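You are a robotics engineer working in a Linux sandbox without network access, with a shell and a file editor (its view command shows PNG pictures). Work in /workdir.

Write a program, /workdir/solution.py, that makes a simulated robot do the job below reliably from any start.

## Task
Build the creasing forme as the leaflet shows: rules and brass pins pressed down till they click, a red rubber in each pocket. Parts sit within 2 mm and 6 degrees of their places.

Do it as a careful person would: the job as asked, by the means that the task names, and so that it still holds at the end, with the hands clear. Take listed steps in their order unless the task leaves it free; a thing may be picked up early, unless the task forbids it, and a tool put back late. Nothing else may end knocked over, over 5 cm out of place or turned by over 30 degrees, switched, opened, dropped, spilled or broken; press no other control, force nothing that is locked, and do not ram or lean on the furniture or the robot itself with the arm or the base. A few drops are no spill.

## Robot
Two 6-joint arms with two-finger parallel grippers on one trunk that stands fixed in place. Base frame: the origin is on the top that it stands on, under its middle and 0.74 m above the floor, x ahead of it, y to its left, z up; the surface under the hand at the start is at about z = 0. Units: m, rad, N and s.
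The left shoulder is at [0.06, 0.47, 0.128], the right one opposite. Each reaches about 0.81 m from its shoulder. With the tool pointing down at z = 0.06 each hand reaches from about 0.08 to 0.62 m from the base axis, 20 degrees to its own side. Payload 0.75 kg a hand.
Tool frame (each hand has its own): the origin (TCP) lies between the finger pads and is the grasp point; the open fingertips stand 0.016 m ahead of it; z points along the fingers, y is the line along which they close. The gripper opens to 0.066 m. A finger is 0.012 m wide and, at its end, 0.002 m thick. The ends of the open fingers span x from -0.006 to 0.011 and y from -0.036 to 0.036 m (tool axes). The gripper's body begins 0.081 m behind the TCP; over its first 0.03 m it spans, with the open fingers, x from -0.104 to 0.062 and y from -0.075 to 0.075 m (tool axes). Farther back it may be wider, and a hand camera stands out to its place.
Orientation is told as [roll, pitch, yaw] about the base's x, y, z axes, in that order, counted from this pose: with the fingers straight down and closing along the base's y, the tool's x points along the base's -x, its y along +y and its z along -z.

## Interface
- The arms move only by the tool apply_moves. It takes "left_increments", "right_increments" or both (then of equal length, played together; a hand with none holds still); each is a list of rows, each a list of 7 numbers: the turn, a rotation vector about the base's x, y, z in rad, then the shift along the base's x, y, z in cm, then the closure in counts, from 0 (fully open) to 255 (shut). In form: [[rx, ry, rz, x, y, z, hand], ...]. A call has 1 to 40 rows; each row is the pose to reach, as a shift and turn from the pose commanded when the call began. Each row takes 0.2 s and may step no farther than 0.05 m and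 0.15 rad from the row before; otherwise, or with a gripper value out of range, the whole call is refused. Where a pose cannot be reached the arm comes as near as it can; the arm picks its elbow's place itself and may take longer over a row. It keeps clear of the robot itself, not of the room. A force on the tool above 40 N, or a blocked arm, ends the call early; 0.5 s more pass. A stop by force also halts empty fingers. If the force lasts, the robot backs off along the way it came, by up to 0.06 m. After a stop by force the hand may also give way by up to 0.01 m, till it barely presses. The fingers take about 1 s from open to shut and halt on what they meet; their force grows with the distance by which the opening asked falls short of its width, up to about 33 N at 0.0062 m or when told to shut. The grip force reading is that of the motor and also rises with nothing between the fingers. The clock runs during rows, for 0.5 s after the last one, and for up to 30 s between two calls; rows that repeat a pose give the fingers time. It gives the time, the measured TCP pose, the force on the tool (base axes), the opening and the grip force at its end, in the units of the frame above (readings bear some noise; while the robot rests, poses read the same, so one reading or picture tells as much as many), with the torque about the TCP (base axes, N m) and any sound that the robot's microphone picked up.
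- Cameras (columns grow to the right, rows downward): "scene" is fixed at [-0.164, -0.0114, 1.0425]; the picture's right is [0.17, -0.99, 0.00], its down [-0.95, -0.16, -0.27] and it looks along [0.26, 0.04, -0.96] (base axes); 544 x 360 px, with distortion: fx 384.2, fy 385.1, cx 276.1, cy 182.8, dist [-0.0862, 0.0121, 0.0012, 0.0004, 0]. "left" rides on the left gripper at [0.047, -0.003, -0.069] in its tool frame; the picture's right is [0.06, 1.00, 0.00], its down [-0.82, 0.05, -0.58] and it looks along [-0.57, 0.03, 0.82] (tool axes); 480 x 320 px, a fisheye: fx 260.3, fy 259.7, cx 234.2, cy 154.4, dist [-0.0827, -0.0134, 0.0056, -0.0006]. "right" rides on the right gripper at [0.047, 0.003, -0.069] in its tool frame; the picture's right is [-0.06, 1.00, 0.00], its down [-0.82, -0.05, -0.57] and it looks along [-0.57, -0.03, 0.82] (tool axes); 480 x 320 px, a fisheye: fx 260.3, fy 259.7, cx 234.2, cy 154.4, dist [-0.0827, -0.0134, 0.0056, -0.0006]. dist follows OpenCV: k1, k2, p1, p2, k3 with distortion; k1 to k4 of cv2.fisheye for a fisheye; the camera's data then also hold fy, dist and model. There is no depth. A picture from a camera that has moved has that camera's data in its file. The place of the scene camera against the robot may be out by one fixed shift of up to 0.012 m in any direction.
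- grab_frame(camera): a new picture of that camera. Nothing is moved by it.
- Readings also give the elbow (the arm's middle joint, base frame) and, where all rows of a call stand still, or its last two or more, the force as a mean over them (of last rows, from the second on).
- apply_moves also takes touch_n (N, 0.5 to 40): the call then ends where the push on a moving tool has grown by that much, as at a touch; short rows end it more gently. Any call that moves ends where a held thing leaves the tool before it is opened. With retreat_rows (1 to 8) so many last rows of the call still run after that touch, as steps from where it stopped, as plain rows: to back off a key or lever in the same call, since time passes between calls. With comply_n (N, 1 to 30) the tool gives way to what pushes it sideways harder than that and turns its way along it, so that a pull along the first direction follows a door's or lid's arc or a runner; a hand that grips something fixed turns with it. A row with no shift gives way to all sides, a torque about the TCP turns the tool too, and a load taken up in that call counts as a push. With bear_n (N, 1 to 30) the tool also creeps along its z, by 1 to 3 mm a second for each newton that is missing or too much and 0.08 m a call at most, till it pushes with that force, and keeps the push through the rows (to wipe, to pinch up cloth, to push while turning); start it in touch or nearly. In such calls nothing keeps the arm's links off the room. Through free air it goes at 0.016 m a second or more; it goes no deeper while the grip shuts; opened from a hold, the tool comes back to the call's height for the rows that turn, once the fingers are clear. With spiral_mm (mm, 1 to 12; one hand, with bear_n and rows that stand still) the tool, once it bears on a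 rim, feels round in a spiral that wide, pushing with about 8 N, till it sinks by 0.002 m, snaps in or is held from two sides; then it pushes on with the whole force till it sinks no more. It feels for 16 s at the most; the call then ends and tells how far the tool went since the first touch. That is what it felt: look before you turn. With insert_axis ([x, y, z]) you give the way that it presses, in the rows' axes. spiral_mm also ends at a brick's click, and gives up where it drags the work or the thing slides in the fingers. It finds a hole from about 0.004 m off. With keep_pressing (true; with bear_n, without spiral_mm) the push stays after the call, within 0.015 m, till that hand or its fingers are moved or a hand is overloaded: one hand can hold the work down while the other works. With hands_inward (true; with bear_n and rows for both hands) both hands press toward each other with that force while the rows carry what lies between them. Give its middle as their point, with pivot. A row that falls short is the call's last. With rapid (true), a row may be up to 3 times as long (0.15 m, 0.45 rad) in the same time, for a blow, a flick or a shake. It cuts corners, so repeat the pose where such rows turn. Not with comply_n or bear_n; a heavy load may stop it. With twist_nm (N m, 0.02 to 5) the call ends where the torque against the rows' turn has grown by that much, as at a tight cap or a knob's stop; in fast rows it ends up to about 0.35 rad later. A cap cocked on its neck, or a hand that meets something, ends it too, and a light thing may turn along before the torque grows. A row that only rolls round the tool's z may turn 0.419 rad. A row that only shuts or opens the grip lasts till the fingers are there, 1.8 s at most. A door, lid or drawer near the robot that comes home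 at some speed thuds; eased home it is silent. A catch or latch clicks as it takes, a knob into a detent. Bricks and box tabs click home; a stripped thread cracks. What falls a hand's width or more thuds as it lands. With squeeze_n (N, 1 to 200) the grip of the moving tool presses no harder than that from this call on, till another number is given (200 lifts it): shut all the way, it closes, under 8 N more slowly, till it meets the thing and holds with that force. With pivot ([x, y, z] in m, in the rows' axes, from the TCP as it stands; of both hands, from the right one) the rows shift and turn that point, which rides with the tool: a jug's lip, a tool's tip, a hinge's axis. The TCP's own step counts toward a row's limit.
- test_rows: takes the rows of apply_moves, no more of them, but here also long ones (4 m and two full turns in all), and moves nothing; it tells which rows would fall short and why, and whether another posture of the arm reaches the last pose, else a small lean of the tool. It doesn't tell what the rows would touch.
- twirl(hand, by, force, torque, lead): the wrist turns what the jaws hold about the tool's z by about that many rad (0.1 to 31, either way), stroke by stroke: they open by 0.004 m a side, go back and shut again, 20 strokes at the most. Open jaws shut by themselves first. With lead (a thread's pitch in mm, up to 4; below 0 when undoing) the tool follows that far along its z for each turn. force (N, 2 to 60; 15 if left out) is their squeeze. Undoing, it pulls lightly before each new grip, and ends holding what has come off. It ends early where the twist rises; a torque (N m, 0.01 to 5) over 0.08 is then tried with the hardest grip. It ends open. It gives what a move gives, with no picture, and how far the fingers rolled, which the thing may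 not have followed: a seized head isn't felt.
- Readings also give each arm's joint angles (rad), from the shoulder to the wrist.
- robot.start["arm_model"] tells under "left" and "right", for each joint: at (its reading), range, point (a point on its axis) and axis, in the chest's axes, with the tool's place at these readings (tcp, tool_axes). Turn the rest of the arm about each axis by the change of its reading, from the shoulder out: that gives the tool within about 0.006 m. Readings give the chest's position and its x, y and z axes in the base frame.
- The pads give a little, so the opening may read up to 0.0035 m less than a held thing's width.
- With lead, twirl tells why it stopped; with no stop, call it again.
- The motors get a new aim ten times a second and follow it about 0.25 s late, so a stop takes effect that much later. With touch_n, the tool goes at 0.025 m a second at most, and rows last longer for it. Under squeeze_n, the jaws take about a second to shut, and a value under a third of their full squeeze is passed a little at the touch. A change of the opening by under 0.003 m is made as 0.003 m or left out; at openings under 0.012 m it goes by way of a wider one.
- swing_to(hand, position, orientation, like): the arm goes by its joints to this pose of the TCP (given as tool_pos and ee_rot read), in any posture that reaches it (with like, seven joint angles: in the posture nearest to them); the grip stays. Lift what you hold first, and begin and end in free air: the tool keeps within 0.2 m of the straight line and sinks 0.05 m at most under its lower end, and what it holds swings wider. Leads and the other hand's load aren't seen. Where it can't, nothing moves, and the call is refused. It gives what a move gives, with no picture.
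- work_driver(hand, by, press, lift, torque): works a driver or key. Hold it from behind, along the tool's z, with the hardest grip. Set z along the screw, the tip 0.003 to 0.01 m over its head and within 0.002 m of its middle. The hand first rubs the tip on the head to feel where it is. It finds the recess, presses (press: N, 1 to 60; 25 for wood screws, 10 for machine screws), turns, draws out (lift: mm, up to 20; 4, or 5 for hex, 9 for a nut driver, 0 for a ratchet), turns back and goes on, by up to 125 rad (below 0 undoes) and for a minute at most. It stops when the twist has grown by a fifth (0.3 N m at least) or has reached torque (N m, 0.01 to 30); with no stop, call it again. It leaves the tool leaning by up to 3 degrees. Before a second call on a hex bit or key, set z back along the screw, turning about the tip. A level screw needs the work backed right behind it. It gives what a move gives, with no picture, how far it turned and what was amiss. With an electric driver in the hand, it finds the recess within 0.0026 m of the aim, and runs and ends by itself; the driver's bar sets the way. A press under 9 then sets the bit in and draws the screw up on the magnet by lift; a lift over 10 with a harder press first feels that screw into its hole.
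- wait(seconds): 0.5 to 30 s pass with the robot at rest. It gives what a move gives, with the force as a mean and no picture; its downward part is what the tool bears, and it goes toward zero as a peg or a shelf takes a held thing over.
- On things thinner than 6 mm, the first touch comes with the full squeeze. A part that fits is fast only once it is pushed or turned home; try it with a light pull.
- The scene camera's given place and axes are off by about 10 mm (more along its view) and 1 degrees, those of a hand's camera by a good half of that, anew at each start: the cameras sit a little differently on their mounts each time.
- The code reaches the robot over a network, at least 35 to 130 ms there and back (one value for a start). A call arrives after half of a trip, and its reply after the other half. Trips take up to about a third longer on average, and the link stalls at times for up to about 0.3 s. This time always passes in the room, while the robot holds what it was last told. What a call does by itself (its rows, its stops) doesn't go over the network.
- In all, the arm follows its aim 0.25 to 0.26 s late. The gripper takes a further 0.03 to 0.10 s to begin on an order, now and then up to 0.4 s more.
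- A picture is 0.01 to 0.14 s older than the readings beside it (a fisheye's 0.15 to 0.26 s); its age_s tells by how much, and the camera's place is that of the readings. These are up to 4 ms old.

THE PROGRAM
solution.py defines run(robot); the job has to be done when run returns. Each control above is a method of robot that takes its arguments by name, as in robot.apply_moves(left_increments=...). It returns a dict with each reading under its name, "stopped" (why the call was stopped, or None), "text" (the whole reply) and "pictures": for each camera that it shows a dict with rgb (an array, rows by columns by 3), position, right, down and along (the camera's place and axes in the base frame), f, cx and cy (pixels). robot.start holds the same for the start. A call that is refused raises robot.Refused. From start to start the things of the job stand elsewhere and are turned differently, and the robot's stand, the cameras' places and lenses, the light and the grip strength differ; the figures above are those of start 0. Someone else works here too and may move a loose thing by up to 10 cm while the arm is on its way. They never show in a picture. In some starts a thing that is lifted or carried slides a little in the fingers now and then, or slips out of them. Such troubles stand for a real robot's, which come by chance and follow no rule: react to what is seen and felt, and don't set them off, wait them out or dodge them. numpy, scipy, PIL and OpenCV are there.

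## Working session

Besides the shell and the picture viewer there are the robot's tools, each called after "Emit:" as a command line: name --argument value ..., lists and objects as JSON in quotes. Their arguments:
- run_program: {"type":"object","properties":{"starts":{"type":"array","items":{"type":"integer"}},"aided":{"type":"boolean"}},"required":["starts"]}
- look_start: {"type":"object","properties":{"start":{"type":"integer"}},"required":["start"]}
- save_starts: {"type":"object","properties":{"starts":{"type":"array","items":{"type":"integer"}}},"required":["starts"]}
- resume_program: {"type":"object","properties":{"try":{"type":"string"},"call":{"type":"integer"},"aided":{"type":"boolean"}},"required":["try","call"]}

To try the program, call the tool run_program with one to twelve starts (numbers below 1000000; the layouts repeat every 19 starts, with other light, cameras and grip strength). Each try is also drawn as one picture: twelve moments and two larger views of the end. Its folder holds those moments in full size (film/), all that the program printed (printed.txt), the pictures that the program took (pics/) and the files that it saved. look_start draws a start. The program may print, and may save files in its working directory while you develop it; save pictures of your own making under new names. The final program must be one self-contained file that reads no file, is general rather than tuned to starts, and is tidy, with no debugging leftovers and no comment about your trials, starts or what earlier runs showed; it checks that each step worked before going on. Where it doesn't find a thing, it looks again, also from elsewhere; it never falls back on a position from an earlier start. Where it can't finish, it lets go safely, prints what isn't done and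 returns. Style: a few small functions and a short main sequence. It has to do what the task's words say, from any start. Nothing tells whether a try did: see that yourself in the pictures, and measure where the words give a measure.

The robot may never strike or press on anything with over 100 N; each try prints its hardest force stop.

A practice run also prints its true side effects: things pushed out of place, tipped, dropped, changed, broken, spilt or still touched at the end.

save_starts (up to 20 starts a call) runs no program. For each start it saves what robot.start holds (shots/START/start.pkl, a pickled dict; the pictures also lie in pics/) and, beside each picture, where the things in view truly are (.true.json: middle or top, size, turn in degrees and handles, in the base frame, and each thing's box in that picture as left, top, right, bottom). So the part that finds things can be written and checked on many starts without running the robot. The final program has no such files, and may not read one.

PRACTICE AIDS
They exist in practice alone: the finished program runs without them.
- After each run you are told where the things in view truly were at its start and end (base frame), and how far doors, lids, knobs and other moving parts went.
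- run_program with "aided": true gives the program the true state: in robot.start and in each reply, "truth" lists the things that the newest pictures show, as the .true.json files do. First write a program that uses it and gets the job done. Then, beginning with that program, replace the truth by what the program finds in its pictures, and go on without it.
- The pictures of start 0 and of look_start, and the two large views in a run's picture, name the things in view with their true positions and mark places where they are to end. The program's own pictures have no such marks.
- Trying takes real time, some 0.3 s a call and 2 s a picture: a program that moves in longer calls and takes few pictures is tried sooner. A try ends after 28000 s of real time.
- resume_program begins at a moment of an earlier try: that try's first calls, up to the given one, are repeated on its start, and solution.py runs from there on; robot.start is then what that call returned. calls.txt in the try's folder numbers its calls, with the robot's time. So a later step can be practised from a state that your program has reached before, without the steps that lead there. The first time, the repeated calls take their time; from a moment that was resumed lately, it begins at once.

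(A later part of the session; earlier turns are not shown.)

```bash
cd /workdir && wc -l src/*.py && cat src/10_base.py src/20_things.py src/30_arm.py
```

```text
  207 src/10_base.py
  129 src/20_things.py
  225 src/30_arm.py
  238 src/40_find.py
  442 src/50_work.py
  184 src/60_main.py
 1425 total
"""Builds the creasing forme: long, medium and short rules, then rubbers, then brass pins."""
from collections import namedtuple
from contextlib import suppress
from itertools import product

import cv2
import numpy as np
from scipy import ndimage
from scipy.optimize import least_squares
from scipy.spatial.transform import Rotation

MM, DEG = 0.001, np.pi / 180


class Trouble(Exception):
    """A step did not work out."""


# ---------------------------------------------------------------- poses (4 x 4 matrices)

def pose(turn=(0, 0, 0), shift=(0, 0, 0)):
    T = np.eye(4)
    T[:3, :3] = Rotation.from_rotvec(turn).as_matrix()
    T[:3, 3] = shift
    return T


def at(x=0.0, y=0.0, z=0.0, yaw=0.0):
    return pose((0, 0, yaw), (x, y, z))


def from_axes(axes, origin):
    u, _, v = np.linalg.svd(np.array(axes, float).T)
    T = at(*origin)
    T[:3, :3] = u @ v
    return T


def inv(T):
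    return np.linalg.inv(T)


def apply(T, points):
    return np.asarray(points) @ T[:3, :3].T + T[:3, 3]


def gap(start, end):
    """The turn and the shift, in the outer frame, that lead from one pose to another."""
    turn = Rotation.from_matrix(end[:3, :3] @ start[:3, :3].T).as_rotvec()
    return np.r_[turn, end[:3, 3] - start[:3, 3]]


def moved(T, step):
    out = pose(step[:3]) @ T
    out[:3, 3] = T[:3, 3] + step[3:]
    return out


def yaw_of(T):
    return np.arctan2(T[1, 0], T[0, 0])


def unit(v):
    return v / (np.linalg.norm(v, axis=-1, keepdims=True) + 1e-12)


DOWN = pose((0, np.pi, 0))


# ---------------------------------------------------------------- pictures

class Picture:
    def __init__(self, data):
        self.rgb = data['rgb']
        self.pose = from_axes([data['right'], data['down'], data['along']], data['position'])
        self.focal = np.array([data['f'], data.get('fy', data['f'])])
        self.centre = np.array([data['cx'], data['cy']])
        self.dist = np.array(data.get('dist', np.zeros(5)), float)
        self.fisheye = data.get('model') == 'fisheye'
        linear = cv2.GaussianBlur((self.rgb.astype(np.float32) / 255) ** 2.2, (0, 0), 0.6)
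        self.light = linear[..., 0]
        self.warmth, self.redness = linear @ np.float32([1, 0, -1]), linear @ np.float32([1, -1.6, 0])
        self.free, self.share = np.ones(self.rgb.shape[:2], np.uint8), 0

    def pixels(self, points):
        """Where points, given in the camera's frame, appear."""
        k = self.dist
        if self.fisheye:
            r = np.hypot(points[..., 0], points[..., 1]) + 1e-12
            t = np.minimum(np.arctan2(r, points[..., 2]), 1.5)
            flat = points[..., :2] * (t * np.polyval([*k[3::-1], 1], t * t) / r)[..., None]
        else:
            x, y = np.moveaxis(points[..., :2] / np.maximum(points[..., 2:], 1e-3), -1, 0)
            r2 = np.minimum(x * x + y * y, 2)
            gain = np.polyval([k[4], k[1], k[0], 1], r2)
            flat = np.stack([x * gain + 2 * k[2] * x * y + k[3] * (r2 + 2 * x * x),
                             y * gain + 2 * k[3] * x * y + k[2] * (r2 + 2 * y * y)], -1)
        return flat * self.focal + self.centre

    def ground(self, pixel, height):
        """The point at this height that a pixel shows."""
        ray = np.r_[(pixel - self.centre) / self.focal, 1]
        for _ in range(30):
            ray[:2] += (pixel - self.pixels(ray)) / self.focal
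        ray = self.pose[:3, :3] @ ray
        return self.pose[:3, 3] + ray * (height - self.pose[2, 3]) / min(ray[2], -1e-3)

    def log_colour(self):
        return np.moveaxis(np.log(cv2.GaussianBlur(np.float32(self.rgb), (0, 0), 0.6) + 10), -1, 0)

    def sample(self, image, pixels, outside=0.0):
        return ndimage.map_coordinates(image, [pixels[..., 1], pixels[..., 0]], order=1, cval=outside)

    def hide(self, pixels, margin=4):
        outline = [np.int32(np.clip(pixels, -2000, 2000))]
        cv2.fillPoly(self.free, outline, 0)
        cv2.polylines(self.free, outline, True, 0, 2 * margin)


# ---------------------------------------------------------------- fitting edge models
# An edge model is an array of samples: a point, the edge's direction, and the way to its brighter side.

def edge(a, b, brighter, step=3 * MM, trim=1 * MM):
    a, b = np.array(a, float), np.array(b, float)
    length = np.linalg.norm(b - a)
    count = max(1, int((length - 2 * trim) / step))
    along = trim + (np.arange(count) + 0.5) / count * (length - 2 * trim)
    return np.array([[a + unit(b - a) * s, unit(b - a), brighter] for s in along])


def rectangle(T, length, width, sign=1, step=3 * MM):
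    """The rim of a dark patch in the plane z = 0 of T, or with sign -1 of a bright one."""
    corners = apply(T, np.array([[1, -1, 0], [1, 1, 0], [-1, 1, 0], [-1, -1, 0]]) * [length / 2, width / 2, 0])
    return np.vstack([edge(a, b, sign * np.cross(unit(b - a), T[:3, 2]), step)
                      for a, b in zip(corners, np.roll(corners, -1, 0))])


def circle(T, radius, sign=1):
    angles = np.arange(20) * np.pi / 10
    out = np.c_[np.cos(angles), np.sin(angles), 0 * angles] @ T[:3, :3].T
    return np.stack([T[:3, 3] + radius * out, np.cross(T[:3, 2], out), sign * out], 1)


def outline(corners, T):
    """The outline of a bright convex body with these corners, at the pose T in the camera's frame."""
    seen = apply(T, corners)
    hull = corners[cv2.convexHull(np.float32(seen[:, :2] / seen[:, 2:]), returnPoints=False)[:, 0]]
    eye, parts = inv(T)[:3, 3], []
    for a, b in zip(hull, np.roll(hull, -1, 0)):
        across = unit(np.cross(b - a, a - eye))
        parts.append(edge(a, b, across * np.sign(across @ (corners.mean(0) - a)), 1 * MM, 0.1 * np.linalg.norm(b - a)))
    return np.vstack(parts)


def find_edges(pic, image, T, model, reach, contrast=0.012):
    """Searches across each sample for a step up in the image; gives its place, normal, and what was in view and found."""
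    points = apply(T, model[:, 0])
    here = pic.pixels(points)
    along, bright = (pic.pixels(points + 1e-4 * model[:, k] @ T[:3, :3].T) - here for k in (1, 2))
    along = unit(along)
    normal = np.c_[-along[:, 1], along[:, 0]]
    normal *= np.sign((normal * bright).sum(1))[:, None]
    offsets = np.arange(-reach - 1, reach + 1.1, 0.5)
    line = here[:, None] + normal[:, None] * offsets[:, None]
    profile = sum(pic.sample(image, line + k * along[:, None], np.nan) for k in (-1, 0, 1)) / 3
    slope, offsets = np.nan_to_num(profile[:, 2:] - profile[:, :-2]), offsets[1:-1]
    peak = (slope[:, 1:-1] >= slope[:, :-2]) & (slope[:, 1:-1] >= slope[:, 2:])
    best = 1 + np.argmax(peak * slope[:, 1:-1] * np.exp(-0.5 * (offsets[1:-1] / reach) ** 2), 1)
    a, b, c = (slope[np.arange(len(best)), best + k] for k in (-1, 0, 1))
    found = here + normal * (offsets[best] + np.clip(0.25 * (a - c) / (a - 2 * b + c - 1e-9), -0.25, 0.25))[:, None]
    in_view = pic.sample(pic.free, here) > 0
    return found, normal, in_view, in_view & (b >= a) & (b >= c) & (b > contrast) & (pic.sample(pic.free, found) > 0)


Fit = namedtuple('Fit', 'pose hits seen share')


def fit_pose(pic, image, guess, model, doubt, reaches=(8, 5, 3, 2), centre=None):
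    """Pose of a model in the camera's frame. The guess is in doubt by these turns and shifts in the frame centre."""
    T, total = guess, np.zeros(6)
    centre = at(z=0.1) if centre is None else centre
    prior = np.diag(1 / np.array(doubt) ** 2)
    for reach in reaches:
        found, normal, in_view, good = find_edges(pic, image, T, model, reach)
        for _ in range(4):
            points = apply(T, model[:, 0])
            here = pic.pixels(points)
            miss = ((here - found) * normal).sum(1)
            slope = np.stack([((pic.pixels(points + 1e-6 * e) - here) * normal).sum(1) / 1e-6 for e in centre[:3, :3].T], 1)
            J = np.c_[np.cross(apply(inv(centre), points), slope), slope]
            weight = good / (1 + (miss / (0.35 * reach)) ** 2) ** 2 / reach
            step = -np.linalg.solve(J.T @ (J * weight[:, None]) + prior, J.T @ (weight * miss) + prior @ total)
            T, total = centre @ pose(step[:3], step[3:]) @ inv(centre) @ T, total + step
    hits = good & (abs(miss) < 1)
    return Fit(T, hits, in_view.sum(), hits.sum() / max(in_view.sum(), 30))


def fit_outline(pic, image, guess, corners, doubt, reaches):
    """Pose of a bright convex body, whose outline is drawn anew once it is roughly found."""
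    for reach in (reaches, reaches[-2:]):
        fit = fit_pose(pic, image, guess, outline(corners, guess), doubt, reach, guess)
        guess = fit.pose
    return fit


def doubt_of(turn, shift):
    return np.r_[np.broadcast_to(turn, 3) * DEG, np.broadcast_to(shift, 3) * MM]


# ---------------------------------------------------------------- the things, as the leaflet and the racks have them

class Kind:
    """A kind of part. Its own frame has the origin in the middle of its top and x along its length.
    Its tint is the colour that it has more of than the wood has, and the one that it has less of."""

    def __init__(self, name, size, proud, grip_depth, squeeze, tilt, tint):
        self.name, self.squeeze, self.tilt, self.tint = name, squeeze, np.array(tilt) * DEG, ['rgb'.index(c) for c in tint]
        self.size, self.proud, self.grip_depth = np.array(size) * MM, proud * MM, grip_depth * MM
        self.corners = np.array([[x, y, z] for x in (-0.5, 0.5) for y in (-0.5, 0.5) for z in (0, -1)]) * self.size
        self.face = pose((-np.pi / 2, 0, 0), self.size * [0, 0.5, -0.5])


LONG = Kind('long rule', (84, 3, 23), 11, 9, 200, (12, 6), 'bg')
MEDIUM = Kind('medium rule', (54, 3, 23), 11, 9, 200, (10, 8), 'bg')
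SHORT = Kind('short rule', (34, 3, 23), 11, 9, 200, (10, 10), 'bg')
RUBBER = Kind('rubber', (28, 16, 18), 13, 8, 20, (14, 8), 'rg')
PIN = Kind('brass pin', (10, 10, 23), 11, 9, 200, (15, 0), 'gb')
RULES = [LONG, MEDIUM, SHORT]
PIN.corners = np.array([[r * np.cos(a), r * np.sin(a), -z] for a in np.arange(24) * np.pi / 12
                        for r, z in ((4.2, 0), (5, 0.8), (5, 22.2), (4.2, 23))]) * MM
BOARD_TOP, RACK_PROUD = 18 * MM, 14.4 * MM


class Seat:
    """A slot, pocket or hole: its middle on the board's top, with x along its length."""

    def __init__(self, kind, x, y, yaw=0, proud=None, full=False):
        self.kind, self.pose = kind, at(x * MM, y * MM, 0, yaw * DEG)
        self.full, self.fast, self.high, self.goal = full, False, 0, self
        self.top = self.pose @ at(z=kind.proud if proud is None else proud)
        outward = 1 if self.pose[:3, 3] @ self.pose[:3, 1] > 0 else -1
        self.beside = self.pose @ {RUBBER: at(x=22 * MM), PIN: at(y=14 * MM)}.get(kind, at(y=8 * MM * outward))


class Board:
    """The forme or a rack. Each arm keeps its own idea of where the board's top lies, which stays near its anchor if it has one."""

    def __init__(self, name, size, seats, fixed=False):
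        self.name, self.size, self.seats, self.fixed = name, np.array(size) * MM, seats, fixed
        self.pose, self.anchor, self.mishap, self.retrieved = {}, {}, None, None

    def seats_for(self, kind):
        return [seat for seat in self.seats if seat.kind is kind]

    def place_for(self, arm):
        return self.pose.get(arm, next(iter(self.pose.values())))

    def model(self):
        parts = [rectangle(at(), *self.size, sign=-1, step=4 * MM)]
        for seat in self.seats:
            length, width, _ = seat.kind.size
            play = 0.9 * MM if seat.kind is RUBBER else 0.4 * MM
            if seat.full and seat.kind in RULES:
                parts.append(rectangle(seat.top, length, width - 0.4 * MM))
            elif not seat.full:
                parts.append(circle(seat.pose, width / 2) if seat.kind is PIN else rectangle(seat.pose, length + play, width + play))
        return np.vstack(parts)

    def fit(self, pic, guess, doubt, reaches):
        return fit_pose(pic, pic.warmth, guess, self.model(), doubt, reaches)


class LooseRubber(Board):
    """A rubber that stands on the top: a board with one seat, known by its outline."""
    least, variants = 0.55, [at(yaw=yaw * DEG) for yaw in range(0, 180, 20)]

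    def __init__(self):
        super().__init__('rubber', (28, 16), [Seat(RUBBER, 0, 0, proud=0, full=True)])

    def spot(self, pic):
        return spot_rubbers(pic)

    def fit(self, pic, guess, doubt, reaches):
        return fit_outline(pic, pic.redness, guess, RUBBER.corners, doubt * [0.2, 0.2, 4, 1, 1, 0.3], reaches)


class LyingRule(Board):
    """A rule that has fallen near a place: a board as large as its face, known by its outline."""
    least, variants = 0.65, [at(z=3 * MM), at(z=-14 * MM)]

    def __init__(self, kind, place):
        super().__init__(f'fallen {kind.name}', kind.size[::2] / MM, [])
        self.kind, self.place = kind, place

    def spot(self, pic):
        return [T for T in spot_boards(pic, self.size, steel=True) if np.linalg.norm(gap(T, self.place)[3:]) < 0.09]

    def fit(self, pic, guess, doubt, reaches):
        middle = pic.pixels(apply(guess, np.linspace([-0.3, 0, 0], [0.3, 0, 0], 9) * self.size[0]))
        change = np.array([channel - np.median(pic.sample(channel, middle)) for channel in pic.log_colour()])
        steely = -np.tanh(7 * change.std(0) + 1.6 * np.maximum(-change.mean(0) - 0.6, 0)) / 3
        return fit_outline(pic, steely, guess, apply(inv(self.kind.face), self.kind.corners), doubt * [0.7, 1, 2, 1, 1, 1.5], reaches)


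def make_boards():
    forme = Board('forme', (270, 216),
                  [Seat(LONG, x, 0, 90) for x in (60, 0, -40, -100)]
                  + [Seat(MEDIUM, x, y) for x, y in ((-70, 85), (-70, 47), (30, -85), (30, -47))]
                  + [Seat(SHORT, x, y) for x in (-20, 80) for y in (47, -47)]
                  + [Seat(RUBBER, x, 0, 90) for x in (-70, -20, 30, 80)]
                  + [Seat(PIN, x, y) for x, y in ((119, 18), (100, -88), (-85, -88))], fixed=True)
    rows = (-54, -18, 18, 54)
    long_rack = Board('rack of long rules', (149, 149), [Seat(LONG, x, 22, 90, RACK_PROUD, True) for x in rows]
                      + [Seat(PIN, x, -54, 0, RACK_PROUD, True) for x in (-45, 0, 45)])
    short_rack = Board('rack of short rules', (149, 149),
                       [Seat(kind, x, y, 0, RACK_PROUD, True) for kind, x in ((MEDIUM, -32), (SHORT, 42)) for y in rows])
    return forme, [long_rack, short_rack]


# Outer, end and inner edge of a finger (tool frame, y from its pad), each with the way off the finger.
FINGER = np.array([[[6.3, 2.2, 15], [11.45, 14.45, -12], [0, 1000, 0]],
                   [[5, -0.2, 16], [-4, -0.1, 16.35], [0, -1000, 0]],
                   [[-5.6, 0.3, 12], [-22.9, 5.15, -35], [0, -1000, 0]]]) * MM
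FINGERTIP = 16 * MM
HAND = np.array([[x, y, -81] for x in (-104, 62) for y in (-75, 75)]) * MM


def finger_model(opening):
    return np.vstack([edge((a + [0, opening / 2, 0]) * mirror, (b + [0, opening / 2, 0]) * mirror, off * mirror, 1 * MM, 0)
                      for mirror in np.array([[1, 1, 1], [1, -1, 1]]) for a, b, off in FINGER])


def finger_outline(opening, side):
    corners = np.array([[16, 90, -26], [16, 25, -25], [6.3, 0, 17], [-5, 0, 17], [-40, 9, -70], [-40, 90, -70]]) * MM
    corners = (corners + [0, opening / 2, 0]) * [1, side, 1]
    return np.vstack([np.linspace(a, b, 8) for a, b in zip(corners, np.roll(corners, -1, 0))])


# ---------------------------------------------------------------- an arm

JOINTS = [0, 1, 3, 4, 5, 6]
STIFFNESS = np.array([43, 265, 227, 10, 37, 10])
SLACK = np.array([0.3, 2.5, 0.5, 0.3, 0.3, 0.3]) / 1000
FULL_OPENING = 66 * MM
STRETCHED = 0.55


def detour(points, centre, room):
    """Bends a line of points so that it keeps this much room round an upright obstacle, as far as its ends allow."""
    out = (points - centre) * [1, 1, 0]
    distance, along = np.linalg.norm(out, axis=1), np.linalg.norm(points - points[0], axis=1)
    wanted = np.minimum(room, np.minimum(distance[0] + along, distance[-1] + along[::-1]))
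    return points + unit(out) * np.maximum(wanted - distance, 0)[:, None]


class Arm:
    """Moves one arm and sees with its camera. Poses are true ones: the readings, corrected by what the camera saw."""

    def __init__(self, robot, side):
        model, chest = robot.start['arm_model'][side], np.array(robot.start['chest position'])
        self.robot, self.side, self.other, self.parked = robot, side, None, False
        self.grip, self.load, self.held, self.heard, self.failed_at = 0, None, None, '', []
        self.home, self.range = np.array(model['at'])[JOINTS], np.array(model['range'])[JOINTS]
        self.axes, self.points = unit(np.array(model['axis'])[JOINTS]), np.array(model['point'])[JOINTS] + chest
        self.home_tool = from_axes(model['tool_axes'], model['tcp'] + chest)
        self.shoulder = self.points[1]
        self.offsets, self.way = np.zeros(6), np.zeros(6)
        self.read(robot.start)
        self.settle()
        self.camera = inv(self.forward(self.joints)) @ Picture(robot.start['pictures'][side]).pose

    def read(self, reply):
        self.reply = reply
        self.joints = np.array(reply[self.side + '_joint angles'])[JOINTS]
        self.opening = reply[self.side + '_opening']
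        self.heard += str(reply.get('heard', ''))

    @property
    def clicked(self):
        return self.heard.rfind('snap') > self.heard.rfind('pop')

    def forward(self, joints, jacobian=False):
        T, axes, points = np.eye(4), [], []
        turns = Rotation.from_rotvec(self.axes * (joints - self.home)[:, None]).as_matrix()
        for axis, point, turn in zip(self.axes, self.points, turns):
            axes.append(T[:3, :3] @ axis)
            points.append(apply(T, point))
            T[:3, 3] += T[:3, :3] @ (point - turn @ point)
            T[:3, :3] = T[:3, :3] @ turn
        T = T @ self.home_tool
        return (T, np.hstack([axes, np.cross(axes, T[:3, 3] - points)]).T) if jacobian else T

    @property
    def tool(self):
        return self.forward(self.joints + self.offsets)

    def heading(self, point):
        """The yaw at which the hand's camera looks away from the shoulder."""
        return np.arctan2(*(point[:2] - self.shoulder[:2])[::-1])

    def solve(self, target, seed=None):
        """The joint readings that truly put the tool at the target, elbow up; None if there are none."""
        if seed is None:
            bearing = self.heading(target[:3, 3])
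            roll = (yaw_of(target @ DOWN) - bearing + np.pi) % (2 * np.pi) - np.pi
            waist = self.home[0] + self.axes[0, 2] * (bearing - self.heading(self.points[4]))
            seed = np.array([waist, 0.3, 1.6, 0, 1.2, np.sign(self.axes[5, 2]) * roll])
        joints = seed + self.offsets
        for _ in range(20):
            T, J = self.forward(joints, True)
            error = gap(T, target)
            if abs(error).max() < 1e-5:
                joints = joints - self.offsets
                return joints if (abs(joints - self.range.mean(1)) < np.diff(self.range)[:, 0] / 2 - 0.04).all() else None
            step = np.linalg.solve(J.T @ J + 1e-6 * np.eye(6), J.T @ error)
            joints = joints + step / max(1, abs(step).max() / 0.4)
        return None

    def crowding(self, T):
        """By how much the hand, at this tool pose, is too near its arm's base or the camera pole."""
        low, high, middle, front = apply(T, np.array([[0, 0, -55], [0, 0, -200], [0, 0, -90], [-100, 0, -95]]) * MM)[:, :2]
        base = min(np.linalg.norm(point - self.shoulder[:2]) for point in (low, high))
        behind_pole = 0.112 - middle[0] if middle[1] * self.shoulder[1] < 0 else 0
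        return max(0, 0.175 - base, 0.11 - np.linalg.norm(middle), 0.05 - np.linalg.norm(front), behind_pole)

    def command(self, joints, wrench=np.zeros(6)):
        """The aim that brings the soft joints to these angles against sag and friction, and exerts a wrench there."""
        T, J = self.forward(joints + self.offsets, True)
        reach = np.linalg.norm((T[:3, 3] - self.shoulder)[:2])
        sag = np.array([0, 3 - 60 * reach, -7, 0, 0, 0]) / 1000
        play = np.array([2, 8 + 25 * reach, 5.8, 2.2, 2.7, 3.5]) / 1000
        return joints + sag + self.way * play + J.T @ wrench / STIFFNESS

    def settle(self):
        """In free air: takes the place that the arm has reached as the one it was sent to."""
        self.want, self.turned, self.aim = self.joints, self.joints, self.command(self.joints)

    def relax(self):
        """In touch: stops pushing, and stays where it is."""
        self.want, self.turned, self.way = self.joints, self.joints, np.zeros(6)
        self.play([self.joints], rest=0)

    def play(self, path, wrenches=None, rest=2, **options):
        """Leads the joints through a list of angles and lets them come to rest."""
        aims = [self.aim]
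        for joints, wrench in zip(path, wrenches or np.zeros((len(path), 6))):
            before = self.way[1]
            self.turned = np.where(self.way * (joints - self.turned) > 0, joints, self.turned)
            self.way = np.where(abs(joints - self.turned) > SLACK, np.sign(joints - self.turned), self.way)
            if self.way[1] != before:
                aims.append(self.command(self.want, wrench))
            self.want = joints
            aims.append(self.command(joints, wrench))
        poses = [self.forward(self.aim)]
        for a, b in zip(aims, aims[1:]):
            step = gap(self.forward(a), self.forward(b))
            count = 1 + int(max(np.linalg.norm(step[:3]) / 0.145, np.linalg.norm(step[3:]) / 0.048))
            poses += [self.forward(q) for q in np.linspace(a, b, count + 1)[1:]]
        poses, self.aim = poses + poses[-1:] * rest, aims[-1]
        for first in range(0, len(poses) - 1, 40):
            rows = [[*(gap(poses[first], T) * [1, 1, 1, 100, 100, 100]).tolist(), self.grip] for T in poses[first + 1:first + 41]]
            fault = self.send(rows, options)
            if fault:
                self.way = np.zeros(6)
                self.settle()
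                raise Trouble(fault)

    def send(self, rows, options):
        """Plays rows on the robot; gives what went wrong, if anything did."""
        try:
            self.read(self.robot.apply_moves(**{self.side + '_increments': rows}, **options))
        except self.robot.Refused as refusal:
            return str(refusal)
        brief(self)
        return self.reply['stopped'] or 'out of reach' in self.reply['text'] and 'the arm fell short'

    def follow(self, targets, forces=None, point=None, dead=(0, 0.012), **options):
        """Leads the tool through poses, pushing with these forces at a point. The shoulder, which sticks the most, is not
        turned for a step within its dead band, onward and back: the tool leans a little about the point instead."""
        path, wrenches = [self.want], []
        for target, force in zip(targets, np.zeros((len(targets), 3)) if forces is None else forces):
            joints, lever = self.solve(target, path[-1]), np.zeros(3) if point is None else point - target[:3, 3]
            if joints is None:
                raise Trouble('a pose is out of reach')
            back = path[-1][1] - joints[1]
            if -dead[0] < back * self.way[1] < dead[1] and self.way[1]:
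                J = self.forward(joints + self.offsets, True)[1]
                lean = np.linalg.solve(J, np.r_[J[:3, 1], np.cross(lever, J[:3, 1])])
                joints = joints + lean * back / lean[1]
            path.append(joints)
            wrenches.append(np.r_[np.cross(lever, force), force])
        self.play(path[1:], wrenches, **options)

    def go(self, target, step=35 * MM, **options):
        """Goes on a straight line to a pose in free air."""
        start = self.forward(self.want + self.offsets)
        way = gap(start, target)
        count = 1 + int(max(np.linalg.norm(way[:3]) / 0.13, np.linalg.norm(way[3:]) / step))
        self.follow([moved(start, way * (k + 1) / count) for k in range(count)], **options)
        self.settle()

    def travel(self, target, parking=False):
        """Goes to a pose above the work, whichever way round the wrist has to turn, once the other arm, if empty, is away."""
        goal, self.parked = self.solve(target), False
        if goal is None:
            raise Trouble('a pose is out of reach')
        if not parking and not self.other.load:
            self.other.park()
        start = self.forward(self.want + self.offsets)[:3, 3]
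        count = 1 + int(max(np.linalg.norm(target[:3, 3] - start) / (42 * MM), np.linalg.norm(gap(self.tool, target)[:3]) / 0.13,
                            abs(goal - self.want)[5] / 0.2))
        path, points = [], detour(detour(np.linspace(start, target[:3, 3], count + 1), self.shoulder, 0.21), np.zeros(3), 0.16)
        for joints, point in zip(np.linspace(self.want, goal, count + 1)[1:], points[1:]):
            T = self.forward(joints + self.offsets)
            T[:3, 3] = point
            straight = self.solve(T, joints)
            path.append(joints if straight is None else straight)
        self.play(path)
        self.settle()

    def rise(self, height):
        """Goes straight up, at first slowly, from where the tool is; by the shoulder alone where there is no straight way.
        If it is stopped once clear of the work, as by the robot's own body, it steps toward the middle of its reach."""
        start, J = self.forward(self.joints + self.offsets, True)
        self.settle()
        path = [self.joints]
        for z in (2 * MM, 6 * MM, 11 * MM, 17 * MM, height):
            joints = self.solve(at(z=z) @ start, path[-1])
            if joints is None or abs(joints - path[-1]).max() > 0.4:
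                joints = path[-1] + np.eye(6)[1] * (start[2, 3] + z - self.forward(path[-1] + self.offsets)[2, 3]) / J[5, 1]
            path.append(joints)
        try:
            self.play(path[1:], rest=0)
        except Trouble:
            if self.tool[2, 3] < 50 * MM:
                raise
            out = (start[:3, 3] - self.shoulder) * [1, 1, 0]
            aside = at(*unit(out) * np.sign(0.28 - np.linalg.norm(out)) * 35 * MM)
            self.follow([aside @ self.tool, aside @ at(z=height) @ start])
        self.settle()

    def park(self):
        if not self.parked:
            point = self.shoulder + [0.25, 0, 0.11]
            self.travel(at(*point) @ DOWN, parking=True)
            self.parked = True

    def open_to(self, width):
        """Sets the opening for the moves to come."""
        self.grip = int(round(255 * (1 - width / FULL_OPENING)))

    def look(self, masked=True):
        reply = self.robot.grab_frame(camera=self.side)
        self.heard += str(reply.get('heard', ''))
        pic = Picture(reply['pictures'][self.side])
        rows, columns = np.indices(pic.free.shape)
        pic.free[np.hypot(columns - pic.centre[0], rows - pic.centre[1]) > 0.88 * pic.focal[0]] = 0
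        for side in (1, -1) * masked:
            pic.hide(pic.pixels(apply(inv(self.camera), finger_outline(self.opening, side))), 3)
        pic.pose = self.tool @ self.camera
        return pic
```

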